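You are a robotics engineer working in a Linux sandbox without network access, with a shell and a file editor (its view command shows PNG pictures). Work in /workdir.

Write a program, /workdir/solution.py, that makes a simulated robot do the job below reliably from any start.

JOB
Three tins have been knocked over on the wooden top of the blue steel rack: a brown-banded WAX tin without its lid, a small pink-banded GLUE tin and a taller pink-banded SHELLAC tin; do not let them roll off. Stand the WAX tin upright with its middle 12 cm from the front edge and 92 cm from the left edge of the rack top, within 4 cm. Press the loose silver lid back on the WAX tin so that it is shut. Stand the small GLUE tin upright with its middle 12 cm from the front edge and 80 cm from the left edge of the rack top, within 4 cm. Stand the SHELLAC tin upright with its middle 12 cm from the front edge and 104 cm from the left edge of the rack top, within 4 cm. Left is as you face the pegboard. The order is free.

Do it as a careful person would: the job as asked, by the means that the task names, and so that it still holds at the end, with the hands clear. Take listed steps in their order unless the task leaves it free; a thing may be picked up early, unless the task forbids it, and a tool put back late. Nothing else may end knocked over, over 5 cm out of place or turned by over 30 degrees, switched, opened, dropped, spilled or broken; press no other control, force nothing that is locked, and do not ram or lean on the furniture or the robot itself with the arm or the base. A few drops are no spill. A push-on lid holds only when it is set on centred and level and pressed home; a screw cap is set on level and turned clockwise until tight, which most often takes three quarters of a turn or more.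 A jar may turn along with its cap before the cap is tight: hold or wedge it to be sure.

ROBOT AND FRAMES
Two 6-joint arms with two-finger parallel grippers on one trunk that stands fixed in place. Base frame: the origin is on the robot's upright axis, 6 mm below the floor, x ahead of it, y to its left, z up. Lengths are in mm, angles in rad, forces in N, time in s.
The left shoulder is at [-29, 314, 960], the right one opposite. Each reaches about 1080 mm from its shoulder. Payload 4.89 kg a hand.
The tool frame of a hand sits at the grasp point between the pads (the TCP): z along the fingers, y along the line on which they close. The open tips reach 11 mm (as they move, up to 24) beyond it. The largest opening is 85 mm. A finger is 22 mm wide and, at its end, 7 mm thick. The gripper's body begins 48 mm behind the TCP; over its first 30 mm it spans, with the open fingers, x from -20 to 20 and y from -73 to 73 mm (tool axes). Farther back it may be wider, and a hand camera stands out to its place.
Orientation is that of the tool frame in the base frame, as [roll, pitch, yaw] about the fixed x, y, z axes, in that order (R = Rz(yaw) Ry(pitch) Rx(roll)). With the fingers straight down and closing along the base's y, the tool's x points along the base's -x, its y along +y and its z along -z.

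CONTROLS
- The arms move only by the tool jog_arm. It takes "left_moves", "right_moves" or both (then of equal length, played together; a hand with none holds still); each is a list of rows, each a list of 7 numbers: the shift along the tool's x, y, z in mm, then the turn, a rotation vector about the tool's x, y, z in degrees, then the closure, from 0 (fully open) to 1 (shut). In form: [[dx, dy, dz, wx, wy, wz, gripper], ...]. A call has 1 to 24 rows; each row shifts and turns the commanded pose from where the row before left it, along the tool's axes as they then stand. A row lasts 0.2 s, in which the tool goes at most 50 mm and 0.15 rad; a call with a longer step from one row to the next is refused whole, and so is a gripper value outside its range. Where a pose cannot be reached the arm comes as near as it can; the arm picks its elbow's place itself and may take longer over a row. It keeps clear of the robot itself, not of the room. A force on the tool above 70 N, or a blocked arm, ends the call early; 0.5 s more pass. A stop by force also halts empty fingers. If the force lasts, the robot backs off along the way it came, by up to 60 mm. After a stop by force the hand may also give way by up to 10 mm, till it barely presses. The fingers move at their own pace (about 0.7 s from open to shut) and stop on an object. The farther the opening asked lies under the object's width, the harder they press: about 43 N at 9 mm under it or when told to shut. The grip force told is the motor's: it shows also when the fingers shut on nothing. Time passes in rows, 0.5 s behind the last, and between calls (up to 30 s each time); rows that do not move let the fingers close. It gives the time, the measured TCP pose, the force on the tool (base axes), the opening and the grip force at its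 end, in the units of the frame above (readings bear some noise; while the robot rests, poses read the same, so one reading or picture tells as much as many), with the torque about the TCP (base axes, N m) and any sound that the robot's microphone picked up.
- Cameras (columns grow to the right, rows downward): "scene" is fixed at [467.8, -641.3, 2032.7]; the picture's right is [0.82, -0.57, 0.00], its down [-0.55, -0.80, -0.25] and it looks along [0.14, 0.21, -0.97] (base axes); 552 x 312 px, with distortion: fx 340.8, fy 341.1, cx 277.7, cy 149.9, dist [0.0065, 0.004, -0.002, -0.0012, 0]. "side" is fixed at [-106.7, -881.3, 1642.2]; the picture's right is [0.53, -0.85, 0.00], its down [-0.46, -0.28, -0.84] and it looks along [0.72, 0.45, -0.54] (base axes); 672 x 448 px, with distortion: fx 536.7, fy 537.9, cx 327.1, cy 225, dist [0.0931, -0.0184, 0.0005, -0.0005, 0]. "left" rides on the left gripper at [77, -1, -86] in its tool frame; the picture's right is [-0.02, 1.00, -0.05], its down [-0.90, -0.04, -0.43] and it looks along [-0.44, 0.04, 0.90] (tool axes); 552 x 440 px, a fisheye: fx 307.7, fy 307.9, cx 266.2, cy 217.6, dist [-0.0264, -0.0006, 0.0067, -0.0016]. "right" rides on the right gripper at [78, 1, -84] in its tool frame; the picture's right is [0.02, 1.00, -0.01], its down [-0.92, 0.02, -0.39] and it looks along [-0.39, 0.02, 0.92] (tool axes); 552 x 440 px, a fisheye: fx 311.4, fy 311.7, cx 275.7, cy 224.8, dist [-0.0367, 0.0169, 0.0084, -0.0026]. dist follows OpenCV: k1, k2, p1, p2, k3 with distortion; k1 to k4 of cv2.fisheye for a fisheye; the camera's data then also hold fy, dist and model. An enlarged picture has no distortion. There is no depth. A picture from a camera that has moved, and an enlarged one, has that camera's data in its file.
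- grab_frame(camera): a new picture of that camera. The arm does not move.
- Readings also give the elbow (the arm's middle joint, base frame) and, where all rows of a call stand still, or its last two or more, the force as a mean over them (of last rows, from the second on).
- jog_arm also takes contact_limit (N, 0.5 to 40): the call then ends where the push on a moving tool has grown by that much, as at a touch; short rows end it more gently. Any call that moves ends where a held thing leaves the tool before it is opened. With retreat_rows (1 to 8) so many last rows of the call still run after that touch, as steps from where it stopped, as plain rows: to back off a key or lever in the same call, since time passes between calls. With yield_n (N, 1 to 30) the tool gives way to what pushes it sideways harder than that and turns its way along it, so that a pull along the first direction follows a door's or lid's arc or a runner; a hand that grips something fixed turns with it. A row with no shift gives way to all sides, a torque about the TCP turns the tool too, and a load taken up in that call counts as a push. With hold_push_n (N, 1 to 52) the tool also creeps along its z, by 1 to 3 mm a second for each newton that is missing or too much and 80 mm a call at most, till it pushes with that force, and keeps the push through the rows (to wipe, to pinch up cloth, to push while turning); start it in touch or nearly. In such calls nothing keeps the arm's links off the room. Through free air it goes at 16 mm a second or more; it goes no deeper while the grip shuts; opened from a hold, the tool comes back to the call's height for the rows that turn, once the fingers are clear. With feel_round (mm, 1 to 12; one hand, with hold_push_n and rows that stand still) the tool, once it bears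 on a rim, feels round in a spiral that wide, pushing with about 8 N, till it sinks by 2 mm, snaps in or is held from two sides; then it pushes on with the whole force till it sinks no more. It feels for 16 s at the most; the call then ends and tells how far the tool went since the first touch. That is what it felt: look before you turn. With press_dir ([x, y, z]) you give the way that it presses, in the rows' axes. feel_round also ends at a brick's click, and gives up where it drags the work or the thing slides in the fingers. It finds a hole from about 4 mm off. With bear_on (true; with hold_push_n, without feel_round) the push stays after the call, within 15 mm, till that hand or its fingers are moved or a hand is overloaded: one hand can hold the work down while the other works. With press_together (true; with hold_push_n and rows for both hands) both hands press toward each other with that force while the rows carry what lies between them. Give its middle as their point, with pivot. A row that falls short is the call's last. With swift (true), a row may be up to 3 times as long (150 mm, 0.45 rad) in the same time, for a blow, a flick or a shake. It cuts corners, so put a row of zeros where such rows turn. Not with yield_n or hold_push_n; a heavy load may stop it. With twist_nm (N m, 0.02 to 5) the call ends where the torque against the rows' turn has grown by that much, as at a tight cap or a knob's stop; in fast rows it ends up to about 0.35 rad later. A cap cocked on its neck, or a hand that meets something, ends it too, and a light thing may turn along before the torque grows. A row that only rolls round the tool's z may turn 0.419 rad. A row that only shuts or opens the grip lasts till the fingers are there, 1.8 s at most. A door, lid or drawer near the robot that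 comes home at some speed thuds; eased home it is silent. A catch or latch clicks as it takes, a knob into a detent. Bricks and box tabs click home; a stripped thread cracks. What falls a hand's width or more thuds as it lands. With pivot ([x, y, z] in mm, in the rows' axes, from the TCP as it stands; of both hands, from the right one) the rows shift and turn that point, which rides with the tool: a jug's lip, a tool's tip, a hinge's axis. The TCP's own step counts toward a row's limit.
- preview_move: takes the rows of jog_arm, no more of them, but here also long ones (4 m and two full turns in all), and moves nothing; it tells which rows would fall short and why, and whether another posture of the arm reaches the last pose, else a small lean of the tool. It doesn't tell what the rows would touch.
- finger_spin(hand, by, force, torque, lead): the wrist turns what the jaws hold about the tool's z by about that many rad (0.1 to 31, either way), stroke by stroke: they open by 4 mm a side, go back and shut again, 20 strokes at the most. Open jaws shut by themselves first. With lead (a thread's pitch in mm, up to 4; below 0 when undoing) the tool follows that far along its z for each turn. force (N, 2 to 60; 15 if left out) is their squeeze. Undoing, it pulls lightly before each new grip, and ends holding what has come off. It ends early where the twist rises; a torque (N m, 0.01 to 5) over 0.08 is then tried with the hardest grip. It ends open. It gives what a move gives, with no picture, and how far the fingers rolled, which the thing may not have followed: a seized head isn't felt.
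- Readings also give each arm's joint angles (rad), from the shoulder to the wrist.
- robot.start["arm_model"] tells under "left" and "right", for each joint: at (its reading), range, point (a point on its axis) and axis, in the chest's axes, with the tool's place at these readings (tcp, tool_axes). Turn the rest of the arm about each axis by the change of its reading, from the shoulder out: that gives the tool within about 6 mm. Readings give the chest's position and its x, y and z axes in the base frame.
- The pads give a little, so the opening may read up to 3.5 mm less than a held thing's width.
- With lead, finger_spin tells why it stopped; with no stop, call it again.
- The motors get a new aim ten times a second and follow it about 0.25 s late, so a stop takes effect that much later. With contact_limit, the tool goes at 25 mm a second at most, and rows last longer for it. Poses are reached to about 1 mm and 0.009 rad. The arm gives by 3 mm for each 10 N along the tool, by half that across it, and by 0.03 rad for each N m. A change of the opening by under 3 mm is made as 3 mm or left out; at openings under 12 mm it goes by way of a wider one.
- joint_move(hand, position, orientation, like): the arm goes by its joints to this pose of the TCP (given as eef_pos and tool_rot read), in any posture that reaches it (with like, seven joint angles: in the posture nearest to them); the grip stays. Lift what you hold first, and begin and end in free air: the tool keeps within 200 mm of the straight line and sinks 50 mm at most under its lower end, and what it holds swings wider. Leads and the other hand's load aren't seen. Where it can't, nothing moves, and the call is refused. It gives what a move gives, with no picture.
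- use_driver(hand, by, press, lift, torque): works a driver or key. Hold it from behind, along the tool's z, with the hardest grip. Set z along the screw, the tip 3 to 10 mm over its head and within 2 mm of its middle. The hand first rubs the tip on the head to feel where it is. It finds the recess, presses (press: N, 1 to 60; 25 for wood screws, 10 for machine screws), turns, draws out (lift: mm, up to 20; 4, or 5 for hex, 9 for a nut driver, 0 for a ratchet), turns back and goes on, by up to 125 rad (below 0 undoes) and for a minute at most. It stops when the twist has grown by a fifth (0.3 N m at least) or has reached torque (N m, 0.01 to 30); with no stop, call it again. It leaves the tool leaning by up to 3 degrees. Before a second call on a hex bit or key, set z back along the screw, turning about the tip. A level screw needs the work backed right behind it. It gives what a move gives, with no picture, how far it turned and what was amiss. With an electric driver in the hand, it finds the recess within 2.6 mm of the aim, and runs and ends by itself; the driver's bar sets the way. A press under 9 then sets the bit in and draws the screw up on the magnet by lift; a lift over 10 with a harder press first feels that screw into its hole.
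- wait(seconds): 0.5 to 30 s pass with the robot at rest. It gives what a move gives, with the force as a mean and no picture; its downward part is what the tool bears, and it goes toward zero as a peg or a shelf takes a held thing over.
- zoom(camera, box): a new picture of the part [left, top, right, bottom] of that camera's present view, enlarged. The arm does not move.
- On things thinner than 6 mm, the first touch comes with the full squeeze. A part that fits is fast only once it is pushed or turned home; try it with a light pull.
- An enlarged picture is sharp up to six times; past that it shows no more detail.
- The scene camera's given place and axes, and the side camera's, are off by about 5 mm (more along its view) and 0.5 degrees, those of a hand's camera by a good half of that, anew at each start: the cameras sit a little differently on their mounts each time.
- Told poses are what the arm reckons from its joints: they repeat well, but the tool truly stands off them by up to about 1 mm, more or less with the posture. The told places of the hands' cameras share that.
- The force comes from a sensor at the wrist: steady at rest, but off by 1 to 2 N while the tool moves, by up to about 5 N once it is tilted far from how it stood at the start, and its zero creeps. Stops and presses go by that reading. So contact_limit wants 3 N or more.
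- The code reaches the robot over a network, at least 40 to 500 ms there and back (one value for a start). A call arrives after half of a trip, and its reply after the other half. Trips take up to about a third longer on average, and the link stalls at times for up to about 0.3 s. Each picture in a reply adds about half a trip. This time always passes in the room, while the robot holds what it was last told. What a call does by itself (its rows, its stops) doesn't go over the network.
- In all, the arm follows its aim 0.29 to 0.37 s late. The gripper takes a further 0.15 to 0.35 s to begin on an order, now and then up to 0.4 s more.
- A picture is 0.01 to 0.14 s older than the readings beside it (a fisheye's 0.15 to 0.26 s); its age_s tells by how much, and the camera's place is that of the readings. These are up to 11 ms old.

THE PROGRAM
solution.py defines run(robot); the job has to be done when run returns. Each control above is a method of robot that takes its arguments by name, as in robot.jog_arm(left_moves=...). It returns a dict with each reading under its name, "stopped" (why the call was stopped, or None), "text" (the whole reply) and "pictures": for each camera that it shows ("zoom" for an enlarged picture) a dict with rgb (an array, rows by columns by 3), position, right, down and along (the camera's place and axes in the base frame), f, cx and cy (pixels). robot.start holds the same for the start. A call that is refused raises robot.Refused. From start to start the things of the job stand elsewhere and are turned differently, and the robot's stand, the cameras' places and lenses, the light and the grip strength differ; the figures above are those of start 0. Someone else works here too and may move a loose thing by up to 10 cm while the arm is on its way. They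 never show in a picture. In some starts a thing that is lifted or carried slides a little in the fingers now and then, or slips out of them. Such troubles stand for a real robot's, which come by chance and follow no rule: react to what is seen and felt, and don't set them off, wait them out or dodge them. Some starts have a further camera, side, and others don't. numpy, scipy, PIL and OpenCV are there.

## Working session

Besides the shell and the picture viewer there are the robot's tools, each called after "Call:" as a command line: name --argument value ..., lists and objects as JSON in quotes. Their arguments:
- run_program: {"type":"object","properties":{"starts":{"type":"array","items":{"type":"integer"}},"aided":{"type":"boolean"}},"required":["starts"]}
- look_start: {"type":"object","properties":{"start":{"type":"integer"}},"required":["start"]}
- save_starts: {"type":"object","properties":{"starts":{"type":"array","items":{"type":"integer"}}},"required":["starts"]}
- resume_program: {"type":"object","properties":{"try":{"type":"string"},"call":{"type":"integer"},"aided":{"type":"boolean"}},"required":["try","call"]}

Start 0 reads:
t: 0.0
left_eef_pos: [387.0, -29.4, 1227.4]
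left_tool_rot: [-3.142, 0.0, -3.141]
left_wrist_force: [0.0, 0.0, 0.0]
left_moment: [0.0, 0.0, 0.0]
left_opening: 85.3
left_finger_force: 0.1
left_joint angles: [0.698, 0.134, 0.0, 1.21, 1.344, 1.571, 0.698]
left_elbow: [98.9, 377.9, 1381.0]
right_eef_pos: [345.7, -441.1, 1324.1]
right_tool_rot: [3.142, 0.0, 3.14]
right_wrist_force: [0.0, 0.0, 0.0]
right_moment: [0.0, 0.0, 0.0]
right_opening: 85.3
right_finger_force: 0.0
right_joint angles: [-0.56, -0.419, 0.0, 1.4, 0.981, 1.571, -0.56]
right_elbow: [-83.0, -322.1, 1347.8]
chest position: [0.1, -0.0, 959.8]
chest axes: [[1.0, -0.0002, 0.0], [0.0002, 1.0, 0.0], [0.0, 0.0, 1.0]]
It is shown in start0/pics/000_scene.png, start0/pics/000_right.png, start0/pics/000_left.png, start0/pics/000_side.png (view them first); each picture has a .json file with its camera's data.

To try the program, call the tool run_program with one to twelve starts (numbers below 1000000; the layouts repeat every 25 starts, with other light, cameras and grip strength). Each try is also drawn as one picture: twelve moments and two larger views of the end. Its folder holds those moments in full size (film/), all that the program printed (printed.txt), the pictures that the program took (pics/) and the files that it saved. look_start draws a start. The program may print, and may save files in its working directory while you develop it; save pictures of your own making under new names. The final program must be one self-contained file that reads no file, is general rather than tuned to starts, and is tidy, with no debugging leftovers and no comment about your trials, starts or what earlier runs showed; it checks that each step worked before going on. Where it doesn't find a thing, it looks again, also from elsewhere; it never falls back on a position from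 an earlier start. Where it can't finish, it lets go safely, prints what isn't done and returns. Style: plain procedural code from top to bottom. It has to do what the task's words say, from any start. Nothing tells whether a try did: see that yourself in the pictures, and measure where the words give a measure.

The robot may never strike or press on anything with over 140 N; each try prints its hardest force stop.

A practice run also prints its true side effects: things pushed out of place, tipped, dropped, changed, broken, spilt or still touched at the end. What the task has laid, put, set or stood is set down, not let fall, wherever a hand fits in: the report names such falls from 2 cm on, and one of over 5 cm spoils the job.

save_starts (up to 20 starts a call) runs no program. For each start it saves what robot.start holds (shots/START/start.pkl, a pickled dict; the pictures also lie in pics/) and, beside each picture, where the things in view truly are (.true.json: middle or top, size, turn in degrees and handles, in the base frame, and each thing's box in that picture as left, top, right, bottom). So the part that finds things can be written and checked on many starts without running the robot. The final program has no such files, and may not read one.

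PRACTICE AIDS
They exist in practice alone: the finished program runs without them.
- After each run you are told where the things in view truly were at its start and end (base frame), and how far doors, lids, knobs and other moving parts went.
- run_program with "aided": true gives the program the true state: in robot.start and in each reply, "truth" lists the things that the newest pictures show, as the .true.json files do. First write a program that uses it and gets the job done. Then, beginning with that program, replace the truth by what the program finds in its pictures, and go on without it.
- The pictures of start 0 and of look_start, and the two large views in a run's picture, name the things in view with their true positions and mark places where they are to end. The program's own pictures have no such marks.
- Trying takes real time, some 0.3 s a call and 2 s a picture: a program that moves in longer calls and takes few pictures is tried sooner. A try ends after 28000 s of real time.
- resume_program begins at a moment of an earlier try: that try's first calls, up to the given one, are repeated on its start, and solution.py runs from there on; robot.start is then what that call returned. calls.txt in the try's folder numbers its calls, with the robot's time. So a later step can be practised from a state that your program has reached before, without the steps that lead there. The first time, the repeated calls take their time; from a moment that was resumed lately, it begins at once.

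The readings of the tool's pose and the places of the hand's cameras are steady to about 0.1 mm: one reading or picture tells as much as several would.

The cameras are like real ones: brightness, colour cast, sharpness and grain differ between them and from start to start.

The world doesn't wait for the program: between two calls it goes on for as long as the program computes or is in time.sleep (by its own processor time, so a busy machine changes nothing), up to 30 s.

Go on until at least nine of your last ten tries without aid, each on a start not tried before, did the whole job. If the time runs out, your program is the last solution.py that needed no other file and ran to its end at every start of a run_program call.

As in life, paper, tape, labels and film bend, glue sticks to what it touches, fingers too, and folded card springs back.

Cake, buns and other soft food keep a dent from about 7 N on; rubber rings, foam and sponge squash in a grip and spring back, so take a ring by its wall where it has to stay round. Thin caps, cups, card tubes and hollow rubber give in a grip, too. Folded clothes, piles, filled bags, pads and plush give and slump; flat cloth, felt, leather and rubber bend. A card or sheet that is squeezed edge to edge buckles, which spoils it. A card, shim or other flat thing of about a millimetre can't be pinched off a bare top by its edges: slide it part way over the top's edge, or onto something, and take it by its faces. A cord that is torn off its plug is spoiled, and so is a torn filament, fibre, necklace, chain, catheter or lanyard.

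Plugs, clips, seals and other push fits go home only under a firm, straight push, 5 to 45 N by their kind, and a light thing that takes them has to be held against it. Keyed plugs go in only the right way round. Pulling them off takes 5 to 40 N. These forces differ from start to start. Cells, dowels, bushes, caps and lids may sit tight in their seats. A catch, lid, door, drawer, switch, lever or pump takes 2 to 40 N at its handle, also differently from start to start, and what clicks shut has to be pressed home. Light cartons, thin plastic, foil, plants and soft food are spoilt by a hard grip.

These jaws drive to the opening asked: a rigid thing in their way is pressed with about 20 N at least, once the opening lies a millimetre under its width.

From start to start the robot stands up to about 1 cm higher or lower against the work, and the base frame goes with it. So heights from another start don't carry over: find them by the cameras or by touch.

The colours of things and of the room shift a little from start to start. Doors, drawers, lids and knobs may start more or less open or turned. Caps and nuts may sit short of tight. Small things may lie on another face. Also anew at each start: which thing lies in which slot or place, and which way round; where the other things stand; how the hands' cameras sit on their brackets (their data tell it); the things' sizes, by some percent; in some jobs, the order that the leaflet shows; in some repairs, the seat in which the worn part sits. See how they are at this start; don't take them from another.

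```bash
cd /workdir; ls -laR . | head -50; for f in start0/pics/*.json; do echo $f; cat $f; echo; done; nproc; free -g; python3 -c "import cv2, numpy, scipy; print(cv2.__version__, numpy.__version__, scipy.__version__)"
```

```text
.:
total 16
drwxr-xr-x  4 agent agent 4096 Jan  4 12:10 .
drwxr-xr-x 22 root  root  4096 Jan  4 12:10 ..
drwxr-xr-x  2 agent agent 4096 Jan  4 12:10 pics
drwxr-xr-x  3 agent agent 4096 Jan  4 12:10 start0

./pics:
total 8
drwxr-xr-x 2 agent agent 4096 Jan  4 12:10 .
drwxr-xr-x 4 agent agent 4096 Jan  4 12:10 ..

./start0:
total 12
drwxr-xr-x 3 agent agent 4096 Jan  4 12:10 .
drwxr-xr-x 4 agent agent 4096 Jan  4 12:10 ..
drwxr-xr-x 2 agent agent 4096 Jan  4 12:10 pics

./start0/pics:
total 1440
drwxr-xr-x 2 agent agent   4096 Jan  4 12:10 .
drwxr-xr-x 3 agent agent   4096 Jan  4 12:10 ..
-rw-r--r-- 1 agent agent    274 Jan  1  1970 000_left.json
-rw-r--r-- 1 agent agent 312330 Jan  1  1970 000_left.png
-rw-r--r-- 1 agent agent    273 Jan  1  1970 000_right.json
-rw-r--r-- 1 agent agent 385262 Jan  1  1970 000_right.png
-rw-r--r-- 1 agent agent    274 Jan  1  1970 000_scene.json
-rw-r--r-- 1 agent agent 279414 Jan  1  1970 000_scene.png
-rw-r--r-- 1 agent agent    277 Jan  1  1970 000_side.json
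-rw-r--r-- 1 agent agent 461908 Jan  1  1970 000_side.png
start0/pics/000_left.json
{"position": [309.6, -29.7, 1313.0], "right": [0.0153, 0.9984, 0.0536], "down": [0.9002, -0.0371, 0.4339], "along": [0.4351, 0.0417, -0.8994], "f": 307.7, "cx": 266.2, "cy": 217.6, "fy": 307.9, "dist": [-0.0264, -0.0006, 0.0067, -0.0016], "model": "fisheye", "age_s": 0.251}
start0/pics/000_right.json
{"position": [267.6, -439.5, 1408.1], "right": [-0.0205, 0.9998, 0.0069], "down": [0.9211, 0.0162, 0.389], "along": [0.3887, 0.0144, -0.9212], "f": 311.4, "cx": 275.7, "cy": 224.8, "fy": 311.7, "dist": [-0.0367, 0.0169, 0.0084, -0.0026], "model": "fisheye", "age_s": 0.183}
start0/pics/000_scene.json
{"position": [467.8, -641.3, 2032.7], "right": [0.8223, -0.5691, 0.0], "down": [-0.5507, -0.7956, -0.2524], "along": [0.1437, 0.2076, -0.9676], "f": 340.8, "cx": 277.7, "cy": 149.9, "fy": 341.1, "dist": [0.0065, 0.004, -0.002, -0.0012, 0], "model": "radial", "age_s": 0.032}
start0/pics/000_side.json
{"position": [-106.7, -881.3, 1642.2], "right": [0.5282, -0.8491, 0.0], "down": [-0.4572, -0.2844, -0.8427], "along": [0.7155, 0.4451, -0.5384], "f": 536.7, "cx": 327.1, "cy": 225.0, "fy": 537.9, "dist": [0.0931, -0.0184, 0.0005, -0.0005, 0], "model": "radial", "age_s": 0.028}
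2
               total        used        free      shared  buff/cache   available
Mem:               3           0           3           0           0           3
Swap:              0           0           0
4.12.0 2.3.5 1.16.1
```

View /workdir/start0/pics/000_scene.png

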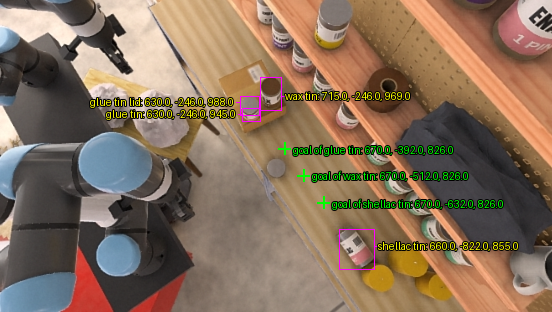

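View /workdir/start0/pics/000_side.png

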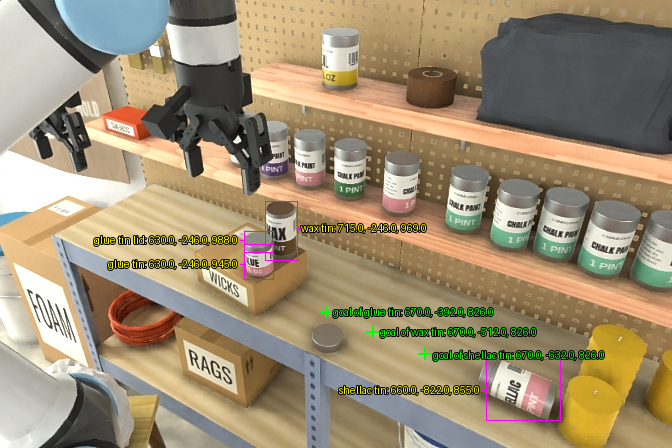

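View /workdir/start0/pics/000_left.png

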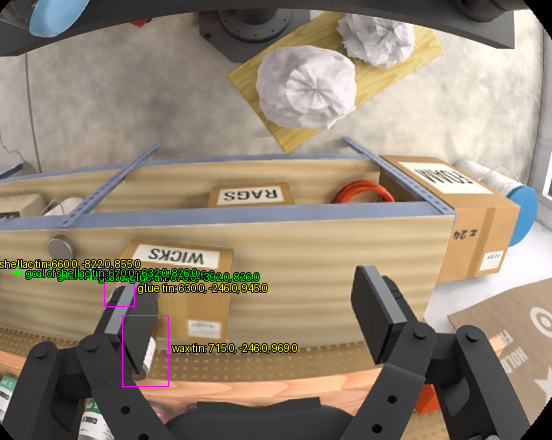

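View /workdir/start0/pics/000_right.png

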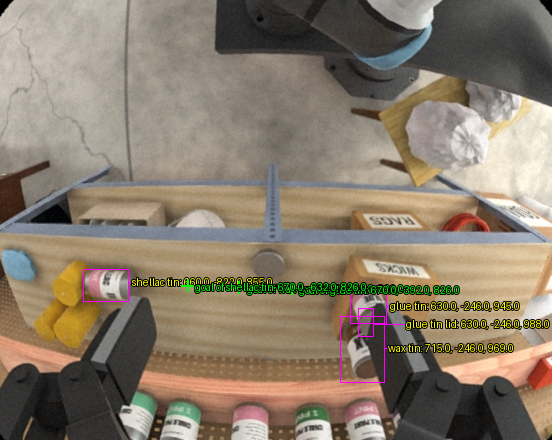

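Call:
save_starts --starts '[0,1,2,3,4,5,6,7,8,9,10,11,12,13,14,15,16,17,18,19]'

```text
shots/0: start.pkl, pics/000_scene.true.json, pics/000_right.true.json, pics/000_left.true.json, pics/000_side.true.json
shots/1: start.pkl, pics/000_scene.true.json, pics/000_right.true.json, pics/000_left.true.json, pics/000_side.true.json
shots/2: start.pkl, pics/000_scene.true.json, pics/000_right.true.json, pics/000_left.true.json, pics/000_side.true.json
shots/3: start.pkl, pics/000_scene.true.json, pics/000_right.true.json, pics/000_left.true.json, pics/000_side.true.json
shots/4: start.pkl, pics/000_scene.true.json, pics/000_right.true.json, pics/000_left.true.json, pics/000_side.true.json
shots/5: start.pkl, pics/000_scene.true.json, pics/000_right.true.json, pics/000_left.true.json, pics/000_side.true.json
shots/6: start.pkl, pics/000_scene.true.json, pics/000_right.true.json, pics/000_left.true.json, pics/000_side.true.json
shots/7: start.pkl, pics/000_scene.true.json, pics/000_right.true.json, pics/000_left.true.json, pics/000_side.true.json
shots/8: start.pkl, pics/000_scene.true.json, pics/000_right.true.json, pics/000_left.true.json, pics/000_side.true.json
shots/9: start.pkl, pics/000_scene.true.json, pics/000_right.true.json, pics/000_left.true.json, pics/000_side.true.json
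shots/10: start.pkl, pics/000_scene.true.json, pics/000_right.true.json, pics/000_left.true.json, pics/000_side.true.json
shots/11: start.pkl, pics/000_scene.true.json, pics/000_right.true.json, pics/000_left.true.json, pics/000_side.true.json
shots/12: start.pkl, pics/000_scene.true.json, pics/000_right.true.json, pics/000_left.true.json, pics/000_side.true.json
shots/13: start.pkl, pics/000_scene.true.json, pics/000_right.true.json, pics/000_left.true.json, pics/000_side.true.json
shots/14: start.pkl, pics/000_scene.true.json, pics/000_right.true.json, pics/000_left.true.json, pics/000_side.true.json
shots/15: start.pkl, pics/000_scene.true.json, pics/000_right.true.json, pics/000_left.true.json, pics/000_side.true.json
shots/16: start.pkl, pics/000_scene.true.json, pics/000_right.true.json, pics/000_left.true.json, pics/000_side.true.json
shots/17: start.pkl, pics/000_scene.true.json, pics/000_right.true.json, pics/000_left.true.json, pics/000_side.true.json
shots/18: start.pkl, pics/000_scene.true.json, pics/000_right.true.json, pics/000_left.true.json, pics/000_side.true.json
shots/19: start.pkl, pics/000_scene.true.json, pics/000_right.true.json, pics/000_left.true.json, pics/000_side.true.json
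```

```bash
cd /workdir; ls -R shots/0 shots/1; cat shots/0/pics/*.true.json; python3 -c "
import pickle
d=pickle.load(open('shots/0/start.pkl','rb'))
for k,v in d.items():
    if k=='pictures':
        for c,p in v.items(): print(c,{a:(b if a!='rgb' else b.shape) for a,b in p.items()})
    else: print(k,v)
"
```

```text
shots/0:
pics
start.pkl

shots/0/pics:
000_left.json
000_left.png
000_left.true.json
000_right.json
000_right.png
000_right.true.json
000_scene.json
000_scene.png
000_scene.true.json
000_side.json
000_side.png
000_side.true.json

shots/1:
pics
start.pkl

shots/1/pics:
000_left.json
000_left.png
000_left.true.json
000_right.json
000_right.png
000_right.true.json
000_scene.json
000_scene.png
000_scene.true.json
000_side.json
000_side.png
000_side.true.json
{"time_s": 0.0, "things": [{"name": "wax tin", "centre": [715.0, -246.0, 969.0], "size": [67.0, 67.0, 120.0], "yaw": -90.0, "tilt": 0, "foot_top_z": [909.0, 1029.0], "box": [122, 315, 168, 386]}, {"name": "steel rack top", "top": [730.0, -434.0, 821.0], "size": [1610.0, 280.0], "yaw": -90.0}, {"name": "glue tin", "centre": [630.0, -246.0, 945.0], "size": [61.0, 61.0, 73.0], "yaw": -90.0, "tilt": 0, "foot_top_z": [909.0, 982.0], "box": [104, 272, 134, 306]}, {"name": "shellac tin", "centre": [660.0, -822.0, 855.0], "size": [67.0, 67.0, 108.0], "yaw": -94.0, "tilt": 90, "foot_top_z": [821.0, 888.0], "box": [-47, 256, -18, 287]}, {"name": "glue tin lid", "centre": [630.0, -246.0, 988.0], "size": [62.0, 62.0, 12.0], "yaw": -90.0, "tilt": 0, "foot_top_z": [982.0, 994.0]}]}{"time_s": 0.0, "things": [{"name": "wax tin", "centre": [715.0, -246.0, 969.0], "size": [67.0, 67.0, 120.0], "yaw": -90.0, "tilt": 0, "foot_top_z": [909.0, 1029.0], "box": [340, 316, 384, 382]}, {"name": "steel rack top", "top": [730.0, -434.0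, 821.0], "size": [1610.0, 280.0], "yaw": -90.0}, {"name": "glue tin", "centre": [630.0, -246.0, 945.0], "size": [61.0, 61.0, 73.0], "yaw": -90.0, "tilt": 0, "foot_top_z": [909.0, 982.0], "box": [350, 285, 386, 323]}, {"name": "shellac tin", "centre": [660.0, -822.0, 855.0], "size": [67.0, 67.0, 108.0], "yaw": -94.0, "tilt": 90, "foot_top_z": [821.0, 888.0], "box": [83, 269, 128, 301]}, {"name": "glue tin lid", "centre": [630.0, -246.0, 988.0], "size": [62.0, 62.0, 12.0], "yaw": -90.0, "tilt": 0, "foot_top_z": [982.0, 994.0], "box": [358, 308, 373, 336]}]}{"time_s": 0.0, "things": [{"name": "wax tin", "centre": [715.0, -246.0, 969.0], "size": [67.0, 67.0, 120.0], "yaw": -90.0, "tilt": 0, "foot_top_z": [909.0, 1029.0], "box": [260, 77, 281, 110]}, {"name": "steel rack top", "top": [730.0, -434.0, 821.0], "size": [1610.0, 280.0], "yaw": -90.0}, {"name": "glue tin", "centre": [630.0, -246.0, 945.0], "size": [61.0, 61.0, 73.0], "yaw": -90.0, "tilt": 0, "foot_top_z": [909.0, 982.0], "box": [242, 108, 260, 121]}, {"name": "shellac tin", "centre": [660.0, -822.0, 855.0], "size": [67.0, 67.0, 108.0], "yaw": -94.0, "tilt": 90, "foot_top_z": [821.0, 888.0], "box": [339, 229, 374, 269]}, {"name": "glue tin lid", "centre": [630.0, -246.0, 988.0], "size": [62.0, 62.0, 12.0], "yaw": -90.0, "tilt": 0, "foot_top_z": [982.0, 994.0], "box": [240, 96, 259, 115]}]}{"time_s": 0.0, "things": [{"name": "wax tin", "centre": [715.0, -246.0, 969.0], "size": [67.0, 67.0, 120.0], "yaw": -90.0, "tilt": 0, "foot_top_z": [909.0, 1029.0], "box": [265, 201, 297, 260]}, {"name": "steel rack top", "top": [730.0, -434.0, 821.0], "size": [1610.0, 280.0], "yaw": -90.0}, {"name": "glue tin", "centre": [630.0, -246.0, 945.0], "size": [61.0, 61.0, 73.0], "yaw": -90.0, "tilt": 0, "foot_top_z": [909.0, 982.0], "box":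 [244, 244, 273, 279]}, {"name": "shellac tin", "centre": [660.0, -822.0, 855.0], "size": [67.0, 67.0, 108.0], "yaw": -94.0, "tilt": 90, "foot_top_z": [821.0, 888.0], "box": [486, 359, 560, 420]}, {"name": "glue tin lid", "centre": [630.0, -246.0, 988.0], "size": [62.0, 62.0, 12.0], "yaw": -90.0, "tilt": 0, "foot_top_z": [982.0, 994.0], "box": [244, 231, 273, 252]}]}stopped None
text t: 0.0
left_eef_pos: [387.0, -29.4, 1227.4]
left_tool_rot: [-3.142, 0.0, -3.141]
left_wrist_force: [0.0, 0.0, 0.0]
left_moment: [0.0, 0.0, 0.0]
left_opening: 85.3
left_finger_force: 0.1
left_joint angles: [0.698, 0.134, 0.0, 1.21, 1.344, 1.571, 0.698]
left_elbow: [98.9, 377.9, 1381.0]
right_eef_pos: [345.7, -441.1, 1324.1]
right_tool_rot: [3.142, 0.0, 3.14]
right_wrist_force: [0.0, 0.0, 0.0]
right_moment: [0.0, 0.0, 0.0]
right_opening: 85.3
right_finger_force: 0.0
right_joint angles: [-0.56, -0.419, 0.0, 1.4, 0.981, 1.571, -0.56]
right_elbow: [-83.0, -322.1, 1347.8]
chest position: [0.1, -0.0, 959.8]
chest axes: [[1.0, -0.0002, 0.0], [0.0002, 1.0, 0.0], [0.0, 0.0, 1.0]]
t 0.0
left_eef_pos [387.0, -29.4, 1227.4]
left_tool_rot [-3.142, 0.0, -3.141]
left_wrist_force [0.0, 0.0, 0.0]
left_moment [0.0, 0.0, 0.0]
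left_opening 85.3
left_finger_force 0.1
left_joint angles [0.698, 0.134, 0.0, 1.21, 1.344, 1.571, 0.698]
left_elbow [98.9, 377.9, 1381.0]
right_eef_pos [345.7, -441.1, 1324.1]
right_tool_rot [3.142, 0.0, 3.14]
right_wrist_force [0.0, 0.0, 0.0]
right_moment [0.0, 0.0, 0.0]
right_opening 85.3
right_finger_force 0.0
right_joint angles [-0.56, -0.419, 0.0, 1.4, 0.981, 1.571, -0.56]
right_elbow [-83.0, -322.1, 1347.8]
chest position [0.1, -0.0, 959.8]
chest axes [[1.0, -0.0002, 0.0], [0.0002, 1.0, 0.0], [0.0, 0.0, 1.0]]
scene {'position': array([ 467.8, -641.3, 2032.7]), 'right': array([ 0.8223, -0.5691,  0.    ]), 'down': array([-0.5507, -0.7956, -0.2524]), 'along': array([ 0.1437,  0.2076, -0.9676]), 'f': 340.8, 'cx': 277.7, 'cy': 149.9, 'fy': 341.1, 'dist': array([ 0.0065,  0.004 , -0.002 , -0.0012,  0.    ]), 'model': 'radial', 'age_s': 0.032, 'rgb': (312, 552, 3)}
right {'position': array([ 267.6, -439.5, 1408.1]), 'right': array([-0.0205,  0.9998,  0.0069]), 'down': array([0.9211, 0.0162, 0.389 ]), 'along': array([ 0.3887,  0.0144, -0.9212]), 'f': 311.4, 'cx': 275.7, 'cy': 224.8, 'fy': 311.7, 'dist': array([-0.0367,  0.0169,  0.0084, -0.0026]), 'model': 'fisheye', 'age_s': 0.183, 'rgb': (440, 552, 3)}
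left {'position': array([ 309.6,  -29.7, 1313. ]), 'right': array([0.0153, 0.9984, 0.0536]), 'down': array([ 0.9002, -0.0371,  0.4339]), 'along': array([ 0.4351,  0.0417, -0.8994]), 'f': 307.7, 'cx': 266.2, 'cy': 217.6, 'fy': 307.9, 'dist': array([-0.0264, -0.0006,  0.0067, -0.0016]), 'model': 'fisheye', 'age_s': 0.251, 'rgb': (440, 552, 3)}
side {'position': array([-106.7, -881.3, 1642.2]), 'right': array([ 0.5282, -0.8491,  0.    ]), 'down': array([-0.4572, -0.2844, -0.8427]), 'along': array([ 0.7155,  0.4451, -0.5384]), 'f': 536.7, 'cx': 327.1, 'cy': 225.0, 'fy': 537.9, 'dist': array([ 0.0931, -0.0184,  0.0005, -0.0005,  0.    ]), 'model': 'radial', 'age_s': 0.028, 'rgb': (448, 672, 3)}
arm_model {'left': {'at': [0.69778, 0.13491, 0.0, 1.20864, 1.3439, 1.57045, 0.69761], 'range': [[-2.96706, 2.96706], [-1.65806, 1.95477], [0.0, 0.0], [0.03491, 2.86234], [-1.15192, 4.76475], [-2.96706, 2.96706], [-3.05433, 3.05433]], 'point': [[60.0, 420.0, 0.0], [-28.7, 314.2, 0.0], [-28.7, 314.2, 0.0], [99.3, 377.9, 421.1], [392.0, 132.5, 509.4], [310.4, 35.2, 509.4], [387.0, -29.1, 409.5]], 'axis': [[0.0, 0.0, -1.0], [0.6425, 0.7663, 0.0], [0.0, 0.0, 0.0], [0.6425, 0.7663, 0.0], [-0.6425, -0.7663, 0.0], [0.7663, -0.6425, 0.0003], [0.0, 0.0005, 1.0]], 'slides': [False, False, False, False, False, False, False], 'tcp': [387.0, -29.2, 267.4], 'tool_axes': [[-1.0, 0.0001, 0.0], [0.0001, 1.0, -0.0005], [0.0, -0.0005, -1.0]]}, 'right': {'at': [-0.56025, -0.41818, 0.0, 1.4001, 0.98157, 1.5708, -0.55955], 'range': [[-2.96706, 2.96706], [-1.65806, 1.95477], [0.0, 0.0], [0.03491, 2.86234], [-1.15192, 4.76475], [-2.96706, 2.96706], [-3.05433, 3.05433]], 'point': [[60.0, -420.0, 0.0], [133.3, -303.1, 0.0], [133.3, -303.1, 0.0], [-82.5, -322.4, 388.4], [193.7, -495.6, 606.1], [261.2, -388.0, 606.1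], [345.8, -441.1, 506.1]], 'axis': [[0.0, 0.0, 1.0], [0.5314, 0.8471, 0.0], [0.0, 0.0, 0.0], [0.5314, 0.8471, 0.0], [-0.5314, -0.8471, 0.0], [-0.8471, 0.5314, 0.0004], [-0.0003, 0.0003, -1.0]], 'slides': [False, False, False, False, False, False, False], 'tcp': [345.8, -441.1, 364.0], 'tool_axes': [[-1.0, 0.0007, 0.0003], [0.0007, 1.0, 0.0003], [-0.0003, 0.0003, -1.0]]}}
```

Call:
save_starts --starts '[20,21,22,23,24,25,26,27,28,29,30,31,32,33,34,35,36,37,38,39]'

```text
shots/20: start.pkl, pics/000_scene.true.json, pics/000_right.true.json, pics/000_left.true.json, pics/000_side.true.json
shots/21: start.pkl, pics/000_scene.true.json, pics/000_right.true.json, pics/000_left.true.json, pics/000_side.true.json
shots/22: start.pkl, pics/000_scene.true.json, pics/000_right.true.json, pics/000_left.true.json, pics/000_side.true.json
shots/23: start.pkl, pics/000_scene.true.json, pics/000_right.true.json, pics/000_left.true.json, pics/000_side.true.json
shots/24: start.pkl, pics/000_scene.true.json, pics/000_right.true.json, pics/000_left.true.json, pics/000_side.true.json
shots/25: start.pkl, pics/000_scene.true.json, pics/000_right.true.json, pics/000_left.true.json, pics/000_side.true.json
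shots/26: start.pkl, pics/000_scene.true.json, pics/000_right.true.json, pics/000_left.true.json, pics/000_side.true.json
shots/27: start.pkl, pics/000_scene.true.json, pics/000_right.true.json, pics/000_left.true.json, pics/000_side.true.json
shots/28: start.pkl, pics/000_scene.true.json, pics/000_right.true.json, pics/000_left.true.json, pics/000_side.true.json
shots/29: start.pkl, pics/000_scene.true.json, pics/000_right.true.json, pics/000_left.true.json, pics/000_side.true.json
shots/30: start.pkl, pics/000_scene.true.json, pics/000_right.true.json, pics/000_left.true.json, pics/000_side.true.json
shots/31: start.pkl, pics/000_scene.true.json, pics/000_right.true.json, pics/000_left.true.json, pics/000_side.true.json
shots/32: start.pkl, pics/000_scene.true.json, pics/000_right.true.json, pics/000_left.true.json, pics/000_side.true.json
shots/33: start.pkl, pics/000_scene.true.json, pics/000_right.true.json, pics/000_left.true.json, pics/000_side.true.json
shots/34: start.pkl, pics/000_scene.true.json, pics/000_right.true.json, pics/000_left.true.json, pics/000_side.true.json
shots/35: start.pkl, pics/000_scene.true.json, pics/000_right.true.json, pics/000_left.true.json, pics/000_side.true.json
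shots/36: start.pkl, pics/000_scene.true.json, pics/000_right.true.json, pics/000_left.true.json, pics/000_side.true.json
shots/37: start.pkl, pics/000_scene.true.json, pics/000_right.true.json, pics/000_left.true.json, pics/000_side.true.json
shots/38: start.pkl, pics/000_scene.true.json, pics/000_right.true.json, pics/000_left.true.json, pics/000_side.true.json
shots/39: start.pkl, pics/000_scene.true.json, pics/000_right.true.json, pics/000_left.true.json, pics/000_side.true.json
```

```bash
cd /workdir; cat > tr.py <<'E'
import json,glob,pickle
def truth(s):
    d={}
    for f in glob.glob(f'shots/{s}/pics/*.true.json'):
        for t in json.load(open(f))['things']:
            d[t['name']]=t
    return d
def start(s): return pickle.load(open(f'shots/{s}/start.pkl','rb'))
if __name__=='__main__':
  for s in range(40):
    d=truth(s); st=start(s)
    print('==',s,list(st['pictures']),st['left_eef_pos'],st['right_eef_pos'],st['right_tool_rot'], st['chest position'])
    for k in sorted(d):
        t=d[k]; print('   ',k,t.get('centre',t.get('top')),t['size'],t['yaw'],t.get('tilt'),t.get('foot_top_z'))
E
python3 tr.py
```

```text
== 0 ['scene', 'right', 'left', 'side'] [387.0, -29.4, 1227.4] [345.7, -441.1, 1324.1] [3.142, 0.0, 3.14] [0.1, -0.0, 959.8]
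    glue tin [630.0, -246.0, 945.0] [61.0, 61.0, 73.0] -90.0 0 [909.0, 982.0]
    glue tin lid [630.0, -246.0, 988.0] [62.0, 62.0, 12.0] -90.0 0 [982.0, 994.0]
    shellac tin [660.0, -822.0, 855.0] [67.0, 67.0, 108.0] -94.0 90 [821.0, 888.0]
    steel rack top [730.0, -434.0, 821.0] [1610.0, 280.0] -90.0 None None
    wax tin [715.0, -246.0, 969.0] [67.0, 67.0, 120.0] -90.0 0 [909.0, 1029.0]
== 1 ['scene', 'right', 'left', 'side'] [383.3, -62.6, 1235.6] [453.5, -577.4, 1261.7] [3.142, 0.0, 3.142] [-0.1, -0.0, 959.9]
    chalk paint tin [788.0, -760.0, 1072.0] [71.0, 71.0, 108.0] -82.0 0 [1018.0, 1126.0]
    chalk paint tin lid [808.0, -399.0, 1135.0] [72.0, 72.0, 17.0] -89.0 0 [1126.0, 1143.0]
    glue tin [607.0, -278.0, 934.0] [61.0, 61.0, 73.0] -95.0 0 [898.0, 971.0]
    glue tin lid [607.0, -278.0, 977.0] [62.0, 62.0, 12.0] -95.0 0 [971.0, 983.0]Traceback (most recent call last):
  File "/workdir/tr.py", line 14, in <module>
    t=d[k]; print('   ',k,t.get('centre',t.get('top')),t['size'],t['yaw'],t.get('tilt'),t.get('foot_top_z'))
                                                       ~^^^^^^^^
KeyError: 'size'
```

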